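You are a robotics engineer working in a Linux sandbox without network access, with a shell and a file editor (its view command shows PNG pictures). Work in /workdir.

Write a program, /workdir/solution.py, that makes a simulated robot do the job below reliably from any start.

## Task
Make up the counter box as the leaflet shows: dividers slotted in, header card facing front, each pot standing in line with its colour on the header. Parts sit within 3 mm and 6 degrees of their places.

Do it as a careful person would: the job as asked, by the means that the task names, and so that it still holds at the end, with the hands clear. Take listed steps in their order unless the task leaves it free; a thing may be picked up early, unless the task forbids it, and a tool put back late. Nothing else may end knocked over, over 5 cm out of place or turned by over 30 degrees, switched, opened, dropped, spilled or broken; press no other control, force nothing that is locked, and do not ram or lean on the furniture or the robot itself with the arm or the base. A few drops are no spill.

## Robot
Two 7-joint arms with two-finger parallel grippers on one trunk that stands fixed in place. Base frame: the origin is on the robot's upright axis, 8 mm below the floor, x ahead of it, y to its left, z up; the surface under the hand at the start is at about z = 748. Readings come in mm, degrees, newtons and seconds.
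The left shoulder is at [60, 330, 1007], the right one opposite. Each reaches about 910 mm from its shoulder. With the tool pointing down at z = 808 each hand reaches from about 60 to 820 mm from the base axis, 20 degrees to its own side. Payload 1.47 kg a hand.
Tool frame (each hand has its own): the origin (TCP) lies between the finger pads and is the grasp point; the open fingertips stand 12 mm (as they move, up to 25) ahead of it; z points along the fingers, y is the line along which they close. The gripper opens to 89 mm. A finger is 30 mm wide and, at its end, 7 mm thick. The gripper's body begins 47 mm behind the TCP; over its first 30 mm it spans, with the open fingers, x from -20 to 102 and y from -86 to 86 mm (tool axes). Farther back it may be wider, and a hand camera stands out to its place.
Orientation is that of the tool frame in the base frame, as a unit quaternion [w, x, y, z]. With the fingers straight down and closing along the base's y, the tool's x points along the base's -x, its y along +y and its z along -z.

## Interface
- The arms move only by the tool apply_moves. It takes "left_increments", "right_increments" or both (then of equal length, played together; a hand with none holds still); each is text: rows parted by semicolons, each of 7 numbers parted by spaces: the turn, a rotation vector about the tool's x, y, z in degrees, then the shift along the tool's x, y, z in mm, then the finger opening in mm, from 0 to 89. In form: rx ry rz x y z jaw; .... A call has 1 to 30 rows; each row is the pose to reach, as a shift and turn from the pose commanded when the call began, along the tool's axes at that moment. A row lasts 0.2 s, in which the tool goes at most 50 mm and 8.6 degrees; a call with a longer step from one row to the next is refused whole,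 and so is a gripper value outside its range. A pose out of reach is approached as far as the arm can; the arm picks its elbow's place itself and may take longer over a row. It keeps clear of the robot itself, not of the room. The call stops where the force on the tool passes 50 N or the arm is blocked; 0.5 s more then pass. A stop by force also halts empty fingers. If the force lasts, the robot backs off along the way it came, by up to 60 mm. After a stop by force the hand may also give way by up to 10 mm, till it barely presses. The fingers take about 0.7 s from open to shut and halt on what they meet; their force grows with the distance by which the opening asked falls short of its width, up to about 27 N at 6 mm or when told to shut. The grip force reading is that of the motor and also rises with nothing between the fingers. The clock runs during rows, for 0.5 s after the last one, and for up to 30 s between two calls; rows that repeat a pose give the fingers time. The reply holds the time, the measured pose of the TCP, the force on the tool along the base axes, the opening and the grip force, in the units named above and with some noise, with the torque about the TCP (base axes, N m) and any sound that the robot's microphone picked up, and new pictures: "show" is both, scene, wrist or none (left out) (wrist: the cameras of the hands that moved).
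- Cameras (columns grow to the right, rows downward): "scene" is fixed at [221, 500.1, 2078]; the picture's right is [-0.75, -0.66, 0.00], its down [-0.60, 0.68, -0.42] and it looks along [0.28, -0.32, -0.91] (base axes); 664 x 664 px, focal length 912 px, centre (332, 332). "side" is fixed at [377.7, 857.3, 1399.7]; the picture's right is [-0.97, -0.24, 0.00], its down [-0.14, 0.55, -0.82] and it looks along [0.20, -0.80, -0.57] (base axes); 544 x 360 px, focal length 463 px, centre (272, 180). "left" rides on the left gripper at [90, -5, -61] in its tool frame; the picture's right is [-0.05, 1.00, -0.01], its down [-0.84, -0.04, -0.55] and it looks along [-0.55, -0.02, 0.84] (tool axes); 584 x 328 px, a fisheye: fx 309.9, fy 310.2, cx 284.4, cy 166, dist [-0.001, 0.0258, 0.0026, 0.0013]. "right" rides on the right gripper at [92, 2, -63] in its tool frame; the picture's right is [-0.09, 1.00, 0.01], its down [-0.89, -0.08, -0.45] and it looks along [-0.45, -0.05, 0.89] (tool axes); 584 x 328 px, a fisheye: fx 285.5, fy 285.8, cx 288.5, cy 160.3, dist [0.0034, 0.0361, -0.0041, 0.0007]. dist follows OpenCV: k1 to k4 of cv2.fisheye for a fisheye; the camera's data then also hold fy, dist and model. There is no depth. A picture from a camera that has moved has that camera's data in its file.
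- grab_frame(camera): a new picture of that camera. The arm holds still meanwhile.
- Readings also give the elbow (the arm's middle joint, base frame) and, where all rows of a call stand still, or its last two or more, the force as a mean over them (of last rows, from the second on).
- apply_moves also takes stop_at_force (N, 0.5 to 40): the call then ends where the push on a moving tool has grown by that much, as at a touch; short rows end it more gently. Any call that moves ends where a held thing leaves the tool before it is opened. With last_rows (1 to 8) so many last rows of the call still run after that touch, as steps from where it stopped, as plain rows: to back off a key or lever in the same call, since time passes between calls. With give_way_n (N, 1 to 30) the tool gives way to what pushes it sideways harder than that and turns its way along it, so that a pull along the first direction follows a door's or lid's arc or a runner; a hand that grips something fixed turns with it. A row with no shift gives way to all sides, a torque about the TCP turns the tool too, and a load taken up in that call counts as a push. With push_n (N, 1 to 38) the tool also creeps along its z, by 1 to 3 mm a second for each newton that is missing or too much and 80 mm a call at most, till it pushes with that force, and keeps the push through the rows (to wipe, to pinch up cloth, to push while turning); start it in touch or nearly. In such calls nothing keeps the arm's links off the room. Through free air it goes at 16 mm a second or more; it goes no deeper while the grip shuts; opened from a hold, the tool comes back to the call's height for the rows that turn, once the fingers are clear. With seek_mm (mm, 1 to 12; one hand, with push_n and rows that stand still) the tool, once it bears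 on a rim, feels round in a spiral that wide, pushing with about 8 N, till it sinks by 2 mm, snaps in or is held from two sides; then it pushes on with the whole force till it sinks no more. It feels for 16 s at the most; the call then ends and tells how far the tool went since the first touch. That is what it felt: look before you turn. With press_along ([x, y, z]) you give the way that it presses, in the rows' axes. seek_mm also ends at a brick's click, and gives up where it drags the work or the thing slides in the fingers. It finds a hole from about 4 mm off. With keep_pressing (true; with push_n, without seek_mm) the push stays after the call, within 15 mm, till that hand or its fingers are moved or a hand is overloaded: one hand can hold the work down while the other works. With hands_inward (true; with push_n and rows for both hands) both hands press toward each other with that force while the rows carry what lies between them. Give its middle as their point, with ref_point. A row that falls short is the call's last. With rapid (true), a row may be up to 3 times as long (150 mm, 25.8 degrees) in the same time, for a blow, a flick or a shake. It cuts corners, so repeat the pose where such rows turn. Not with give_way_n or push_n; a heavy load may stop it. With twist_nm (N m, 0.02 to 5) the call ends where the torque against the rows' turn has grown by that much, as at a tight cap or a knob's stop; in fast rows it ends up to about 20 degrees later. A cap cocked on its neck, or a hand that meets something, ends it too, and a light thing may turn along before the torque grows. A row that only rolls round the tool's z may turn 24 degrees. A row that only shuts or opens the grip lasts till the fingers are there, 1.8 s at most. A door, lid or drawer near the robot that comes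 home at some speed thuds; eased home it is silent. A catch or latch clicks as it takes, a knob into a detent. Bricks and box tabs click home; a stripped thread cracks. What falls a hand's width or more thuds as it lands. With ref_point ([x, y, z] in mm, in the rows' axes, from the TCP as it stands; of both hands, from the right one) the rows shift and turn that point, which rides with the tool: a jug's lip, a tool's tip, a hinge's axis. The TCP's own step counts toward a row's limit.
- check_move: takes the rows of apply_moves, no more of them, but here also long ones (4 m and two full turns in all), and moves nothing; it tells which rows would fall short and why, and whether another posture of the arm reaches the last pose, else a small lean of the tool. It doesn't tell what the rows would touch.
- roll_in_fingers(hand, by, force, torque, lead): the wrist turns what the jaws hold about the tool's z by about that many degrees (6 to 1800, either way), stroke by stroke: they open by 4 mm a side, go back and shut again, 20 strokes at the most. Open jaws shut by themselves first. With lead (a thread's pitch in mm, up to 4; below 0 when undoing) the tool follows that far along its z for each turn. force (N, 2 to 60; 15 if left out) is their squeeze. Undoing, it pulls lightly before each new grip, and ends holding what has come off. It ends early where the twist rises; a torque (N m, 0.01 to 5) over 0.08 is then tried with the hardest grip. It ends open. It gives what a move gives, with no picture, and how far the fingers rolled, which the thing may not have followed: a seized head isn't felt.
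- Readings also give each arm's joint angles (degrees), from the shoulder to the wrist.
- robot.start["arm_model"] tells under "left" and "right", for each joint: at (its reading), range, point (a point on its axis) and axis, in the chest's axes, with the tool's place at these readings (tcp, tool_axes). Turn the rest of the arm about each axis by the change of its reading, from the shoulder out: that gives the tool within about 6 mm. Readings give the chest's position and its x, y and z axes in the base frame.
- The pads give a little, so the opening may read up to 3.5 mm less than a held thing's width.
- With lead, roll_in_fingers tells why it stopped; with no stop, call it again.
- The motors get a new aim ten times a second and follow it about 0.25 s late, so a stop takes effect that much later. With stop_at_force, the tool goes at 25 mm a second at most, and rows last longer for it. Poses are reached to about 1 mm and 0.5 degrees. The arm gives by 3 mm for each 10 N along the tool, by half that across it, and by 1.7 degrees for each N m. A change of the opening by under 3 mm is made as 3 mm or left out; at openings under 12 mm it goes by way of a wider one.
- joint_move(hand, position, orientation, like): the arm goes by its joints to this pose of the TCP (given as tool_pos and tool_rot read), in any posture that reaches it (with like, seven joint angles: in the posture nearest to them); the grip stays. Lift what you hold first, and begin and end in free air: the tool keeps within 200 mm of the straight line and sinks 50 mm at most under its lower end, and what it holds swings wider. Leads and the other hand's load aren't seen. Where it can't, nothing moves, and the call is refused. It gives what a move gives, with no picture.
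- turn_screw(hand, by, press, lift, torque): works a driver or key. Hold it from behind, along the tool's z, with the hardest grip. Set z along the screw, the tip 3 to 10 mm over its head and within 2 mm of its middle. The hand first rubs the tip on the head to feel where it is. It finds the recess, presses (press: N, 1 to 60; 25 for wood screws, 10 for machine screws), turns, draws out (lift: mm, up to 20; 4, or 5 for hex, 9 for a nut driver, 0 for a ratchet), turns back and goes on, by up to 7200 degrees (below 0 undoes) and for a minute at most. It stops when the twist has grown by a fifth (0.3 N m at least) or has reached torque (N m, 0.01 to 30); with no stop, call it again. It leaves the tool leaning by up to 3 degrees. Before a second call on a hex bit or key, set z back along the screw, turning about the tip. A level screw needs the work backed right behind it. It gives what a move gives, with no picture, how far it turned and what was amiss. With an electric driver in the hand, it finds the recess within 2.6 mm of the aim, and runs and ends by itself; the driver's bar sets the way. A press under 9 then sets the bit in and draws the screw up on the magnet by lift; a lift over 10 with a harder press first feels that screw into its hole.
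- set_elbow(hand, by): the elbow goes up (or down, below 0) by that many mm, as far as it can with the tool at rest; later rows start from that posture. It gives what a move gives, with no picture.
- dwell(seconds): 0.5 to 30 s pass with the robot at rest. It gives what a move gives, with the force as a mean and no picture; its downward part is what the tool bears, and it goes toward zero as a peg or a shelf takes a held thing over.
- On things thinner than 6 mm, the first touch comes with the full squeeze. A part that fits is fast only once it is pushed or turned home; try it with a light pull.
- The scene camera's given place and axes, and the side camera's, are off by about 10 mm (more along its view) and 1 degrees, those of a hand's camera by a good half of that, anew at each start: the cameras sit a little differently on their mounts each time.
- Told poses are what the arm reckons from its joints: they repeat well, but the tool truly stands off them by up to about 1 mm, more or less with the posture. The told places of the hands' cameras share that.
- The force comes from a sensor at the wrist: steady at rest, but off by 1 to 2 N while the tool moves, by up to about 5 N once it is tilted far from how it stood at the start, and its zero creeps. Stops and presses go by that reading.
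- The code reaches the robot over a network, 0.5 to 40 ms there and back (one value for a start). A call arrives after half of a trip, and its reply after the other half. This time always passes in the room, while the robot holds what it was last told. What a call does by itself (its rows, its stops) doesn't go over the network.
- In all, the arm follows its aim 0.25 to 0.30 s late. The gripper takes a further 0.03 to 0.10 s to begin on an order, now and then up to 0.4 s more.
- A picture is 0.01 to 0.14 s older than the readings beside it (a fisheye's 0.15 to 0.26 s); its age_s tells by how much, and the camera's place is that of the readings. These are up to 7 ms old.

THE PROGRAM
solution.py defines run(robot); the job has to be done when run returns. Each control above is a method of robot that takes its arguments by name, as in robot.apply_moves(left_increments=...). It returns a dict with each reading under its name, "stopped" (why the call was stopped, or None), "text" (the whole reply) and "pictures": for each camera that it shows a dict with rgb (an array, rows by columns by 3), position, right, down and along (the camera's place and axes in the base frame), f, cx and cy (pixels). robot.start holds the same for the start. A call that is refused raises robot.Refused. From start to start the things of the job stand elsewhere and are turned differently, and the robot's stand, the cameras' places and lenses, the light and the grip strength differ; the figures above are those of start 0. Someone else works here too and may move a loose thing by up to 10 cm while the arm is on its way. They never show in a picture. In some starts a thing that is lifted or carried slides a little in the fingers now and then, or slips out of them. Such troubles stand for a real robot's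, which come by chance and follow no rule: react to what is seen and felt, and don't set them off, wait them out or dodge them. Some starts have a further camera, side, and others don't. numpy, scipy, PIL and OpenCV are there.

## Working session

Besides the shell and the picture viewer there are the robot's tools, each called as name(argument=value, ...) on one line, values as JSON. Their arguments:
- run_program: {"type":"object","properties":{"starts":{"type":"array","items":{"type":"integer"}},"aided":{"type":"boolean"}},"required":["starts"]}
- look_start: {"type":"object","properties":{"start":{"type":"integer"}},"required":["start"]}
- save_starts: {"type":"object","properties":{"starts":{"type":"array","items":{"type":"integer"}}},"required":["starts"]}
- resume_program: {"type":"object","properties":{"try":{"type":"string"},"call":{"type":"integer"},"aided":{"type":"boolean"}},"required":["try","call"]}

Start 0 reads:
clock: 0.0
left_tool_pos: [432.9, 164.0, 1047.3]
left_tool_rot: [0.0, 0.0, 1.0, 0.0]
left_wrist_force: [0.0, 0.0, 0.0]
left_torque: [0.0, 0.0, 0.0]
left_finger_gap: 88.7
left_finger_force: 0.1
left_joint angles: [39.8, -14.3, -14.0, 118.2, -3.5, 75.7, -152.9]
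left_elbow: [51.0, 353.9, 1304.0]
right_tool_pos: [427.0, -178.4, 1020.7]
right_tool_rot: [-0.001, 0.001, 1.0, -0.001]
right_wrist_force: [0.0, 0.0, 0.0]
right_torque: [0.0, 0.0, 0.0]
right_finger_gap: 88.7
right_finger_force: 0.0
right_joint angles: [66.1, -20.3, -37.9, 123.8, -12.9, 73.0, -146.2]
right_elbow: [63.8, -400.0, 1295.8]
chest position: [0.3, 0.1, 1007.1]
chest axes: [[1.0, -0.0004, 0.0], [0.0004, 1.0, 0.0], [0.0, 0.0, 1.0]]
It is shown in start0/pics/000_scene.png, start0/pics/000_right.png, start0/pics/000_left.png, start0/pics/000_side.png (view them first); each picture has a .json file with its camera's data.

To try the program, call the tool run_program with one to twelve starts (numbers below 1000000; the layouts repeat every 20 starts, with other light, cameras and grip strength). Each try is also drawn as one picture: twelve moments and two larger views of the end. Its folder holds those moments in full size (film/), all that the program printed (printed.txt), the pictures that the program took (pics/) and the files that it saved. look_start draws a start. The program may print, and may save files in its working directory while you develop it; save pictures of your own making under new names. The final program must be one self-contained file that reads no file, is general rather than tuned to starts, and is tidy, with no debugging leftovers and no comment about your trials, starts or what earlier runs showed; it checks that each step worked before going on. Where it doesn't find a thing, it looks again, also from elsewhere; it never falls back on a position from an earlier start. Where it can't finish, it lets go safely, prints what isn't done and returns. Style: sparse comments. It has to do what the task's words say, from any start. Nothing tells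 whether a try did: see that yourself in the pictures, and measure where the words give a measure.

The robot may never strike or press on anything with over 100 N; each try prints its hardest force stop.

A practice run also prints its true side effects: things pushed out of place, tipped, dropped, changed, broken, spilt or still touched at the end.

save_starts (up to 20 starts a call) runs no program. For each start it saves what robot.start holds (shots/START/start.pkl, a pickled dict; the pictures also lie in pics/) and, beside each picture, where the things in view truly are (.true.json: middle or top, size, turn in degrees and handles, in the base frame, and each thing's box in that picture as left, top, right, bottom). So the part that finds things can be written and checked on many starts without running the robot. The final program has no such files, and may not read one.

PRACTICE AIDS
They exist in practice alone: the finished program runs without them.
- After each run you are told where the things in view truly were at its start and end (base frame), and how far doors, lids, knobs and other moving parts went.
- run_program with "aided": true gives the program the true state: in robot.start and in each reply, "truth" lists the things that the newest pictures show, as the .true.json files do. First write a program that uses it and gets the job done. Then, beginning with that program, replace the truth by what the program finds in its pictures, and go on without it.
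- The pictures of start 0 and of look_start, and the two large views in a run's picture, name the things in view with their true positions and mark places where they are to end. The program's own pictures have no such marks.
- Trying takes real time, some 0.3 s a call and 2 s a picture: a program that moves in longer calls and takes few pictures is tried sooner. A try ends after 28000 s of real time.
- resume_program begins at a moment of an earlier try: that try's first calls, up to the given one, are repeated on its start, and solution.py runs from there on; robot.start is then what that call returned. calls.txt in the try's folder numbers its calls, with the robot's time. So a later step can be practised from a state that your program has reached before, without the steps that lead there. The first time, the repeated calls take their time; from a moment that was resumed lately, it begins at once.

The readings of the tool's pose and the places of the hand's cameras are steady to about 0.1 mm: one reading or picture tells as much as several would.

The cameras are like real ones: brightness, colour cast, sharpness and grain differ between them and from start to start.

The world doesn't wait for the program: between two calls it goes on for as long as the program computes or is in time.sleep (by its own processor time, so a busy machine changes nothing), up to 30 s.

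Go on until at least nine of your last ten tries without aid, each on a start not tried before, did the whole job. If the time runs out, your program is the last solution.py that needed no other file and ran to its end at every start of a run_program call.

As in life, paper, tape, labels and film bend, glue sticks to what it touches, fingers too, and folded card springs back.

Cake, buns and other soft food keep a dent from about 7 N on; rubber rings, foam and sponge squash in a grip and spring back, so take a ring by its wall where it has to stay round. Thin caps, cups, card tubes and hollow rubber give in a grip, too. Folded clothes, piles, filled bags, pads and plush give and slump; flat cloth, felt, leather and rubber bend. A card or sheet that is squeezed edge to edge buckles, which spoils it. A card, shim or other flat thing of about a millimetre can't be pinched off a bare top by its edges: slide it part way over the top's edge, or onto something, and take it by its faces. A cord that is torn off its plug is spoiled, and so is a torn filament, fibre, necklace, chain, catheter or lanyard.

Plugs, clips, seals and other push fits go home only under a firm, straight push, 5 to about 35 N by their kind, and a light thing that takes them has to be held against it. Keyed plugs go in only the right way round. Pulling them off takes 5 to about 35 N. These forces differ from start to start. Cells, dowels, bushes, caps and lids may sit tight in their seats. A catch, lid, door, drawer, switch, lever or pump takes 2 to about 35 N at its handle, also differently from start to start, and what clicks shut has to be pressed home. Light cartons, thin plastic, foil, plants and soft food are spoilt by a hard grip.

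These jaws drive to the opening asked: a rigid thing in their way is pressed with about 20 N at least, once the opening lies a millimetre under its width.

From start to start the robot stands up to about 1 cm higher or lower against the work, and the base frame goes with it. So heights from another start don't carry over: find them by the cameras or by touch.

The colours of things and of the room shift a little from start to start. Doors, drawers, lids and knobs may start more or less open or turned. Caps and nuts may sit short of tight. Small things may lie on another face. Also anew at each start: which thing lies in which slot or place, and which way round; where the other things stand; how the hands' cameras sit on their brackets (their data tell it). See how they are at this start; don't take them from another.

```bash
cd /workdir; ls -laR . | head -50; cat start0/pics/*.json; nproc; free -g; python3 -c "import cv2, scipy, numpy; print(cv2.__version__, scipy.__version__, numpy.__version__)"; python3 --version
```

```text
.:
total 16
drwxr-xr-x  4 agent agent 4096 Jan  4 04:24 .
drwxr-xr-x 22 root  root  4096 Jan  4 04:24 ..
drwxr-xr-x  2 agent agent 4096 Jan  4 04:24 pics
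drwxr-xr-x  3 agent agent 4096 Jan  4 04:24 start0

./pics:
total 8
drwxr-xr-x 2 agent agent 4096 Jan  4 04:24 .
drwxr-xr-x 4 agent agent 4096 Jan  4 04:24 ..

./start0:
total 12
drwxr-xr-x 3 agent agent 4096 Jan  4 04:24 .
drwxr-xr-x 4 agent agent 4096 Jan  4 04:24 ..
drwxr-xr-x 2 agent agent 4096 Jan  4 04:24 pics

./start0/pics:
total 1652
drwxr-xr-x 2 agent agent   4096 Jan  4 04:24 .
drwxr-xr-x 3 agent agent   4096 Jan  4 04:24 ..
-rw-r--r-- 1 agent agent    271 Jan  1  1970 000_left.json
-rw-r--r-- 1 agent agent 286748 Jan  1  1970 000_left.png
-rw-r--r-- 1 agent agent    274 Jan  1  1970 000_right.json
-rw-r--r-- 1 agent agent 314371 Jan  1  1970 000_right.png
-rw-r--r-- 1 agent agent    197 Jan  1  1970 000_scene.json
-rw-r--r-- 1 agent agent 755059 Jan  1  1970 000_scene.png
-rw-r--r-- 1 agent agent    197 Jan  1  1970 000_side.json
-rw-r--r-- 1 agent agent 301811 Jan  1  1970 000_side.png
{"position": [343.3, 157.4, 1107.8], "right": [0.0458, 0.999, 0.0051], "down": [0.8365, -0.0411, 0.5464], "along": [0.5461, -0.0209, -0.8376], "f": 309.9, "cx": 284.4, "cy": 166.0, "fy": 310.2, "dist": [-0.001, 0.0258, 0.0026, 0.0013], "model": "fisheye", "age_s": 0.232}{"position": [336.9, -177.5, 1084.0], "right": [0.0936, 0.9955, -0.0135], "down": [0.8911, -0.0776, 0.447], "along": [0.4441, -0.0539, -0.8944], "f": 285.5, "cx": 288.5, "cy": 160.3, "fy": 285.8, "dist": [0.0034, 0.0361, -0.0041, 0.0007], "model": "fisheye", "age_s": 0.201}{"position": [221.0, 500.1, 2078.0], "right": [-0.7478, -0.6639, 0.0], "down": [-0.6018, 0.6779, -0.4223], "along": [0.2804, -0.3158, -0.9065], "f": 912.2, "cx": 332.0, "cy": 332.0, "age_s": 0.092}{"position": [377.7, 857.3, 1399.7], "right": [-0.9707, -0.2401, 0.0], "down": [-0.1369, 0.5536, -0.8215], "along": [0.1973, -0.7974, -0.5703], "f":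 463.0, "cx": 272.0, "cy": 180.0, "age_s": 0.062}2
               total        used        free      shared  buff/cache   available
Mem:               3           0           3           0           0           3
Swap:              0           0           0
4.12.0 1.16.1 2.3.5
Python 3.13.15
```

View /workdir/start0/pics/000_scene.png

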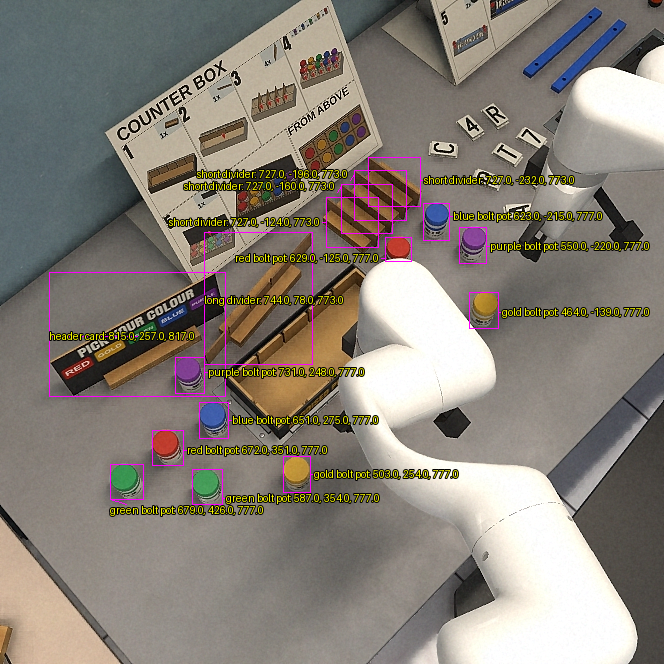

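View /workdir/start0/pics/000_right.png

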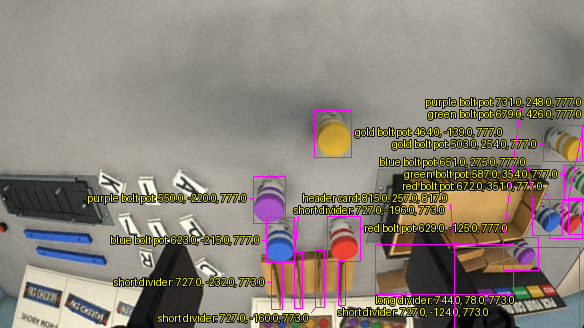

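View /workdir/start0/pics/000_left.png

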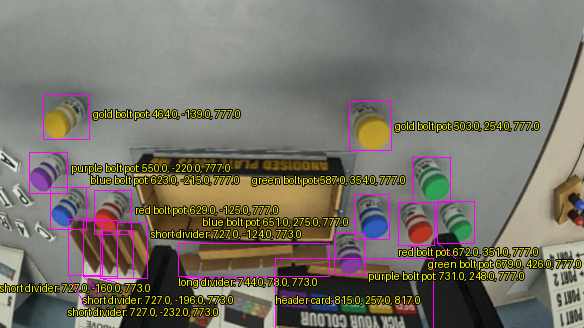

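View /workdir/start0/pics/000_side.png

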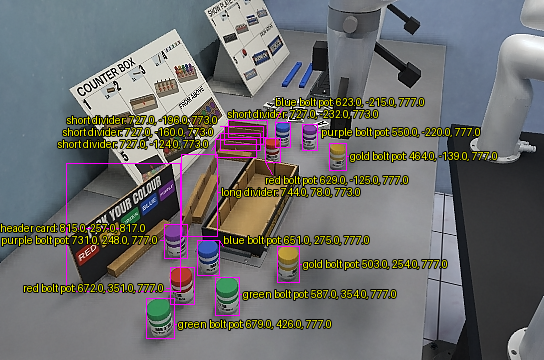

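save_starts(starts=[0,1,2,3,4,5,6,7,8,9,10,11,12,13,14,15,16,17,18,19])

```text
shots/0: start.pkl, pics/000_scene.true.json, pics/000_right.true.json, pics/000_left.true.json, pics/000_side.true.json
shots/1: start.pkl, pics/000_scene.true.json, pics/000_right.true.json, pics/000_left.true.json, pics/000_side.true.json
shots/2: start.pkl, pics/000_scene.true.json, pics/000_right.true.json, pics/000_left.true.json, pics/000_side.true.json
shots/3: start.pkl, pics/000_scene.true.json, pics/000_right.true.json, pics/000_left.true.json, pics/000_side.true.json
shots/4: start.pkl, pics/000_scene.true.json, pics/000_right.true.json, pics/000_left.true.json, pics/000_side.true.json
shots/5: start.pkl, pics/000_scene.true.json, pics/000_right.true.json, pics/000_left.true.json, pics/000_side.true.json
shots/6: start.pkl, pics/000_scene.true.json, pics/000_right.true.json, pics/000_left.true.json, pics/000_side.true.json
shots/7: start.pkl, pics/000_scene.true.json, pics/000_right.true.json, pics/000_left.true.json, pics/000_side.true.json
shots/8: start.pkl, pics/000_scene.true.json, pics/000_right.true.json, pics/000_left.true.json, pics/000_side.true.json
shots/9: start.pkl, pics/000_scene.true.json, pics/000_right.true.json, pics/000_left.true.json, pics/000_side.true.json
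shots/10: start.pkl, pics/000_scene.true.json, pics/000_right.true.json, pics/000_left.true.json, pics/000_side.true.json
shots/11: start.pkl, pics/000_scene.true.json, pics/000_right.true.json, pics/000_left.true.json, pics/000_side.true.json
shots/12: start.pkl, pics/000_scene.true.json, pics/000_right.true.json, pics/000_left.true.json, pics/000_side.true.json
shots/13: start.pkl, pics/000_scene.true.json, pics/000_right.true.json, pics/000_left.true.json, pics/000_side.true.json
shots/14: start.pkl, pics/000_scene.true.json, pics/000_right.true.json, pics/000_left.true.json, pics/000_side.true.json
shots/15: start.pkl, pics/000_scene.true.json, pics/000_right.true.json, pics/000_left.true.json, pics/000_side.true.json
shots/16: start.pkl, pics/000_scene.true.json, pics/000_right.true.json, pics/000_left.true.json, pics/000_side.true.json
shots/17: start.pkl, pics/000_scene.true.json, pics/000_right.true.json, pics/000_left.true.json, pics/000_side.true.json
shots/18: start.pkl, pics/000_scene.true.json, pics/000_right.true.json, pics/000_left.true.json, pics/000_side.true.json
shots/19: start.pkl, pics/000_scene.true.json, pics/000_right.true.json, pics/000_left.true.json, pics/000_side.true.json
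```

```bash
cd /workdir; ls -la shots/0 shots/0/pics; cat shots/0/pics/000_scene.true.json; echo; python3 -c "
import pickle
d=pickle.load(open('shots/0/start.pkl','rb'))
for k,v in d.items():
    if k=='pictures':
        for c,p in v.items(): print(c,{a:(b if a!='rgb' else b.shape) for a,b in p.items()})
    else: print(k,repr(v))
"
```

```text
shots/0:
total 3008
drwxr-xr-x  3 agent agent    4096 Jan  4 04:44 .
drwxr-xr-x 22 agent agent    4096 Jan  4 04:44 ..
drwxr-xr-x  2 agent agent    4096 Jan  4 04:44 pics
-rw-r--r--  1 agent agent 3064770 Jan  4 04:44 start.pkl

shots/0/pics:
total 1644
drwxr-xr-x 2 agent agent   4096 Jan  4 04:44 .
drwxr-xr-x 3 agent agent   4096 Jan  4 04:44 ..
-rw-r--r-- 1 agent agent    271 Jan  1  1970 000_left.json
-rw-r--r-- 1 agent agent 276548 Jan  1  1970 000_left.png
-rw-r--r-- 1 agent agent   2781 Jan  1  1970 000_left.true.json
-rw-r--r-- 1 agent agent    274 Jan  1  1970 000_right.json
-rw-r--r-- 1 agent agent 306749 Jan  1  1970 000_right.png
-rw-r--r-- 1 agent agent   2791 Jan  1  1970 000_right.true.json
-rw-r--r-- 1 agent agent    197 Jan  1  1970 000_scene.json
-rw-r--r-- 1 agent agent 765709 Jan  1  1970 000_scene.png
-rw-r--r-- 1 agent agent   2790 Jan  1  1970 000_scene.true.json
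-rw-r--r-- 1 agent agent    197 Jan  1  1970 000_side.json
-rw-r--r-- 1 agent agent 288461 Jan  1  1970 000_side.png
-rw-r--r-- 1 agent agent   2790 Jan  1  1970 000_side.true.json
{"time_s": 0.0, "things": [{"name": "long divider", "centre": [744.0, 78.0, 773.0], "size": [269.0, 3.0, 38.0], "yaw": 95.0, "tilt": 0, "foot_top_z": [754.0, 792.0], "box": [204, 232, 312, 364]}, {"name": "short divider", "centre": [727.0, -124.0, 773.0], "size": [110.0, 3.0, 38.0], "yaw": -180.0, "tilt": 0, "foot_top_z": [754.0, 792.0], "box": [326, 197, 378, 247]}, {"name": "short divider", "centre": [727.0, -160.0, 773.0], "size": [110.0, 3.0, 38.0], "yaw": -180.0, "tilt": 0, "foot_top_z": [754.0, 792.0], "box": [341, 184, 392, 233]}, {"name": "short divider", "centre": [727.0, -196.0, 773.0], "size": [110.0, 3.0, 38.0], "yaw": -180.0, "tilt": 0, "foot_top_z": [754.0, 792.0], "box": [354, 170, 406, 220]}, {"name": "short divider", "centre": [727.0, -232.0, 773.0], "size": [110.0, 3.0, 38.0], "yaw": 180.0, "tilt": 0, "foot_top_z": [754.0, 792.0], "box": [368, 157, 420, 206]}, {"name": "header card", "centre": [815.0, 257.0, 817.0], "size": [268.0, 3.0, 125.0], "yaw": -106.0, "tilt": 2, "foot_top_z": [754.0, 879.0], "box": [49, 272, 225, 396]}, {"name": "red bolt pot", "centre": [672.0, 351.0, 777.0], "size": [38.0, 38.0, 58.0], "yaw": -114.0, "tilt": 0, "foot_top_z": [748.0, 806.0], "box": [152, 430, 183, 465]}, {"name": "red bolt pot", "centre": [629.0, -125.0, 777.0], "size": [38.0, 38.0, 58.0], "yaw": -72.0, "tilt": 0, "foot_top_z": [748.0, 806.0], "box": [385, 237, 411, 261]}, {"name": "gold bolt pot", "centre": [464.0, -139.0, 777.0], "size": [38.0, 38.0, 58.0], "yaw": -39.0, "tilt": 0, "foot_top_z": [748.0, 806.0], "box": [469, 292, 498, 328]}, {"name": "gold bolt pot", "centre": [503.0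, 254.0, 777.0], "size": [38.0, 38.0, 58.0], "yaw": 1.0, "tilt": 0, "foot_top_z": [748.0, 806.0], "box": [283, 456, 310, 492]}, {"name": "green bolt pot", "centre": [587.0, 354.0, 777.0], "size": [38.0, 38.0, 58.0], "yaw": 60.0, "tilt": 0, "foot_top_z": [748.0, 806.0], "box": [192, 469, 222, 504]}, {"name": "green bolt pot", "centre": [679.0, 426.0, 777.0], "size": [38.0, 38.0, 58.0], "yaw": 136.0, "tilt": 0, "foot_top_z": [748.0, 806.0], "box": [110, 464, 143, 499]}, {"name": "blue bolt pot", "centre": [623.0, -215.0, 777.0], "size": [38.0, 38.0, 58.0], "yaw": 116.0, "tilt": 0, "foot_top_z": [748.0, 806.0], "box": [423, 203, 449, 240]}, {"name": "blue bolt pot", "centre": [651.0, 275.0, 777.0], "size": [38.0, 38.0, 58.0], "yaw": 168.0, "tilt": 0, "foot_top_z": [748.0, 806.0], "box": [199, 402, 228, 438]}, {"name": "purple bolt pot", "centre": [731.0, 248.0, 777.0], "size": [38.0, 38.0, 58.0], "yaw": -164.0, "tilt": 0, "foot_top_z": [748.0, 806.0], "box": [175, 357, 204, 393]}, {"name": "purple bolt pot", "centre": [550.0, -220.0, 777.0], "size": [38.0, 38.0, 58.0], "yaw": -108.0, "tilt": 0, "foot_top_z": [748.0, 806.0], "box": [459, 227, 486, 263]}]}
stopped None
text 'clock: 0.0\nleft_tool_pos: [432.9, 164.0, 1047.3]\nleft_tool_rot: [0.0, 0.0, 1.0, 0.0]\nleft_wrist_force: [0.0, 0.0, 0.0]\nleft_torque: [0.0, 0.0, 0.0]\nleft_finger_gap: 88.7\nleft_finger_force: 0.1\nleft_joint angles: [39.8, -14.3, -14.0, 118.2, -3.5, 75.7, -152.9]\nleft_elbow: [51.0, 353.9, 1304.0]\nright_tool_pos: [427.0, -178.4, 1020.7]\nright_tool_rot: [-0.001, 0.001, 1.0, -0.001]\nright_wrist_force: [0.0, 0.0, 0.0]\nright_torque: [0.0, 0.0, 0.0]\nright_finger_gap: 88.7\nright_finger_force: 0.0\nright_joint angles: [66.1, -20.3, -37.9, 123.8, -12.9, 73.0, -146.2]\nright_elbow: [63.8, -400.0, 1295.8]\nchest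 position: [0.3, 0.1, 1007.1]\nchest axes: [[1.0, -0.0004, 0.0], [0.0004, 1.0, 0.0], [0.0, 0.0, 1.0]]'
clock 0.0
left_tool_pos [432.9, 164.0, 1047.3]
left_tool_rot [0.0, 0.0, 1.0, 0.0]
left_wrist_force [0.0, 0.0, 0.0]
left_torque [0.0, 0.0, 0.0]
left_finger_gap 88.7
left_finger_force 0.1
left_joint angles [39.8, -14.3, -14.0, 118.2, -3.5, 75.7, -152.9]
left_elbow [51.0, 353.9, 1304.0]
right_tool_pos [427.0, -178.4, 1020.7]
right_tool_rot [-0.001, 0.001, 1.0, -0.001]
right_wrist_force [0.0, 0.0, 0.0]
right_torque [0.0, 0.0, 0.0]
right_finger_gap 88.7
right_finger_force 0.0
right_joint angles [66.1, -20.3, -37.9, 123.8, -12.9, 73.0, -146.2]
right_elbow [63.8, -400.0, 1295.8]
chest position [0.3, 0.1, 1007.1]
chest axes [[1.0, -0.0004, 0.0], [0.0004, 1.0, 0.0], [0.0, 0.0, 1.0]]
scene {'position': array([ 221. ,  500.1, 2078. ]), 'right': array([-0.7478, -0.6639,  0.    ]), 'down': array([-0.6018,  0.6779, -0.4223]), 'along': array([ 0.2804, -0.3158, -0.9065]), 'f': 912.2, 'cx': 332.0, 'cy': 332.0, 'age_s': 0.092, 'rgb': (664, 664, 3)}
right {'position': array([ 336.9, -177.5, 1084. ]), 'right': array([ 0.0936,  0.9955, -0.0135]), 'down': array([ 0.8911, -0.0776,  0.447 ]), 'along': array([ 0.4441, -0.0539, -0.8944]), 'f': 285.5, 'cx': 288.5, 'cy': 160.3, 'fy': 285.8, 'dist': array([ 0.0034,  0.0361, -0.0041,  0.0007]), 'model': 'fisheye', 'age_s': 0.201, 'rgb': (328, 584, 3)}
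left {'position': array([ 343.3,  157.4, 1107.8]), 'right': array([0.0458, 0.999 , 0.0051]), 'down': array([ 0.8365, -0.0411,  0.5464]), 'along': array([ 0.5461, -0.0209, -0.8376]), 'f': 309.9, 'cx': 284.4, 'cy': 166.0, 'fy': 310.2, 'dist': array([-0.001 ,  0.0258,  0.0026,  0.0013]), 'model': 'fisheye', 'age_s': 0.232, 'rgb': (328, 584, 3)}
side {'position': array([ 377.7,  857.3, 1399.7]), 'right': array([-0.9707, -0.2401,  0.    ]), 'down': array([-0.1369,  0.5536, -0.8215]), 'along': array([ 0.1973, -0.7974, -0.5703]), 'f': 463.0, 'cx': 272.0, 'cy': 180.0, 'age_s': 0.062, 'rgb': (360, 544, 3)}
arm_model {'left': {'at': [39.81, -14.3, -13.99, 118.21, -3.54, 75.69, -152.91], 'range': [[-175.0, 175.0], [-116.0, 118.0], [-175.0, 175.0], [-3.0, 181.0], [-175.0, 175.0], [-95.0, 178.0], [-175.0, 175.0]], 'point': [[60.0, 330.0, 0.0], [60.0, 330.0, 0.0], [4.4, 376.3, 283.9], [50.4, 354.5, 296.5], [365.1, 198.8, 286.9], [365.1, 198.8, 286.9], [432.7, 164.2, 190.0]], 'axis': [[0.0, 0.0, -1.0], [0.6402, 0.7682, 0.0], [0.1898, -0.1582, -0.969], [0.4413, 0.8954, -0.0597], [-0.8626, 0.4416, 0.2468], [0.4557, 0.8901, 0.0001], [-0.0004, 0.0, 1.0]], 'slides': [False, False, False, False, False, False, False], 'tcp': [432.8, 164.2, 40.2], 'tool_axes': [[-1.0, 0.0004, -0.0004], [0.0004, 1.0, 0.0], [0.0004, 0.0, -1.0]]}, 'right': {'at': [66.11, -20.27, -37.91, 123.76, -12.89, 73.0, -146.15], 'range': [[-175.0, 175.0], [-116.0, 118.0], [-175.0, 175.0], [-3.0, 181.0], [-175.0, 175.0], [-95.0, 178.0], [-175.0, 175.0]], 'point': [[60.0, -330.0, 0.0], [60.0, -330.0, 0.0], [18.9, -422.8, 274.8], [64.1, -400.4, 289.2], [364.2, -220.2, 260.8], [364.2, -220.2, 260.8], [427.2, -178.0, 163.6]], 'axis': [[0.0, 0.0, 1.0], [-0.9143, 0.405, 0.0], [-0.1403, -0.3168, 0.938], [-0.488, 0.8465, 0.2129], [0.7942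, 0.5318, -0.2939], [-0.5565, 0.8309, -0.0003], [-0.0011, -0.0011, -1.0]], 'slides': [False, False, False, False, False, False, False], 'tcp': [427.0, -178.2, 13.8], 'tool_axes': [[-1.0, 0.0006, 0.0011], [0.0006, 1.0, -0.0011], [-0.0011, -0.0011, -1.0]]}}
```

```bash
cd /workdir; mkdir -p tmp; cat > mont.py <<'E'
import sys, cv2, numpy as np
def mont(files, cols, out, scale=1.0, crop=None):
    ims=[]
    for f in files:
        im=cv2.imread(f)
        if crop: im=im[crop[1]:crop[3],crop[0]:crop[2]]
        im=cv2.resize(im,None,fx=scale,fy=scale,interpolation=cv2.INTER_CUBIC if scale>1 else cv2.INTER_AREA)
        cv2.putText(im,f[-28:],(3,12),0,0.4,(0,255,255),1)
        ims.append(im)
    h=max(i.shape[0] for i in ims); w=max(i.shape[1] for i in ims)
    rows=(len(ims)+cols-1)//cols
    M=np.zeros((rows*h,cols*w,3),np.uint8)
    for k,i in enumerate(ims):
        M[k//cols*h:k//cols*h+i.shape[0],k%cols*w:k%cols*w+i.shape[1]]=i
    cv2.imwrite(out,M)
if __name__=='__main__':
    mont(sys.argv[4:],int(sys.argv[2]),sys.argv[1],float(sys.argv[3]))
E
python3 -c "
from mont import *
mont(['shots/0/pics/000_scene.png'],1,'tmp/a.png',3.5,(30,0,450,460))
for g in range(4):
  mont([f'shots/{i}/pics/000_scene.png' for i in range(g*6,min(20,g*6+6))],3,f'tmp/s{g}.png',1)
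"
```

```text
(no output)
```

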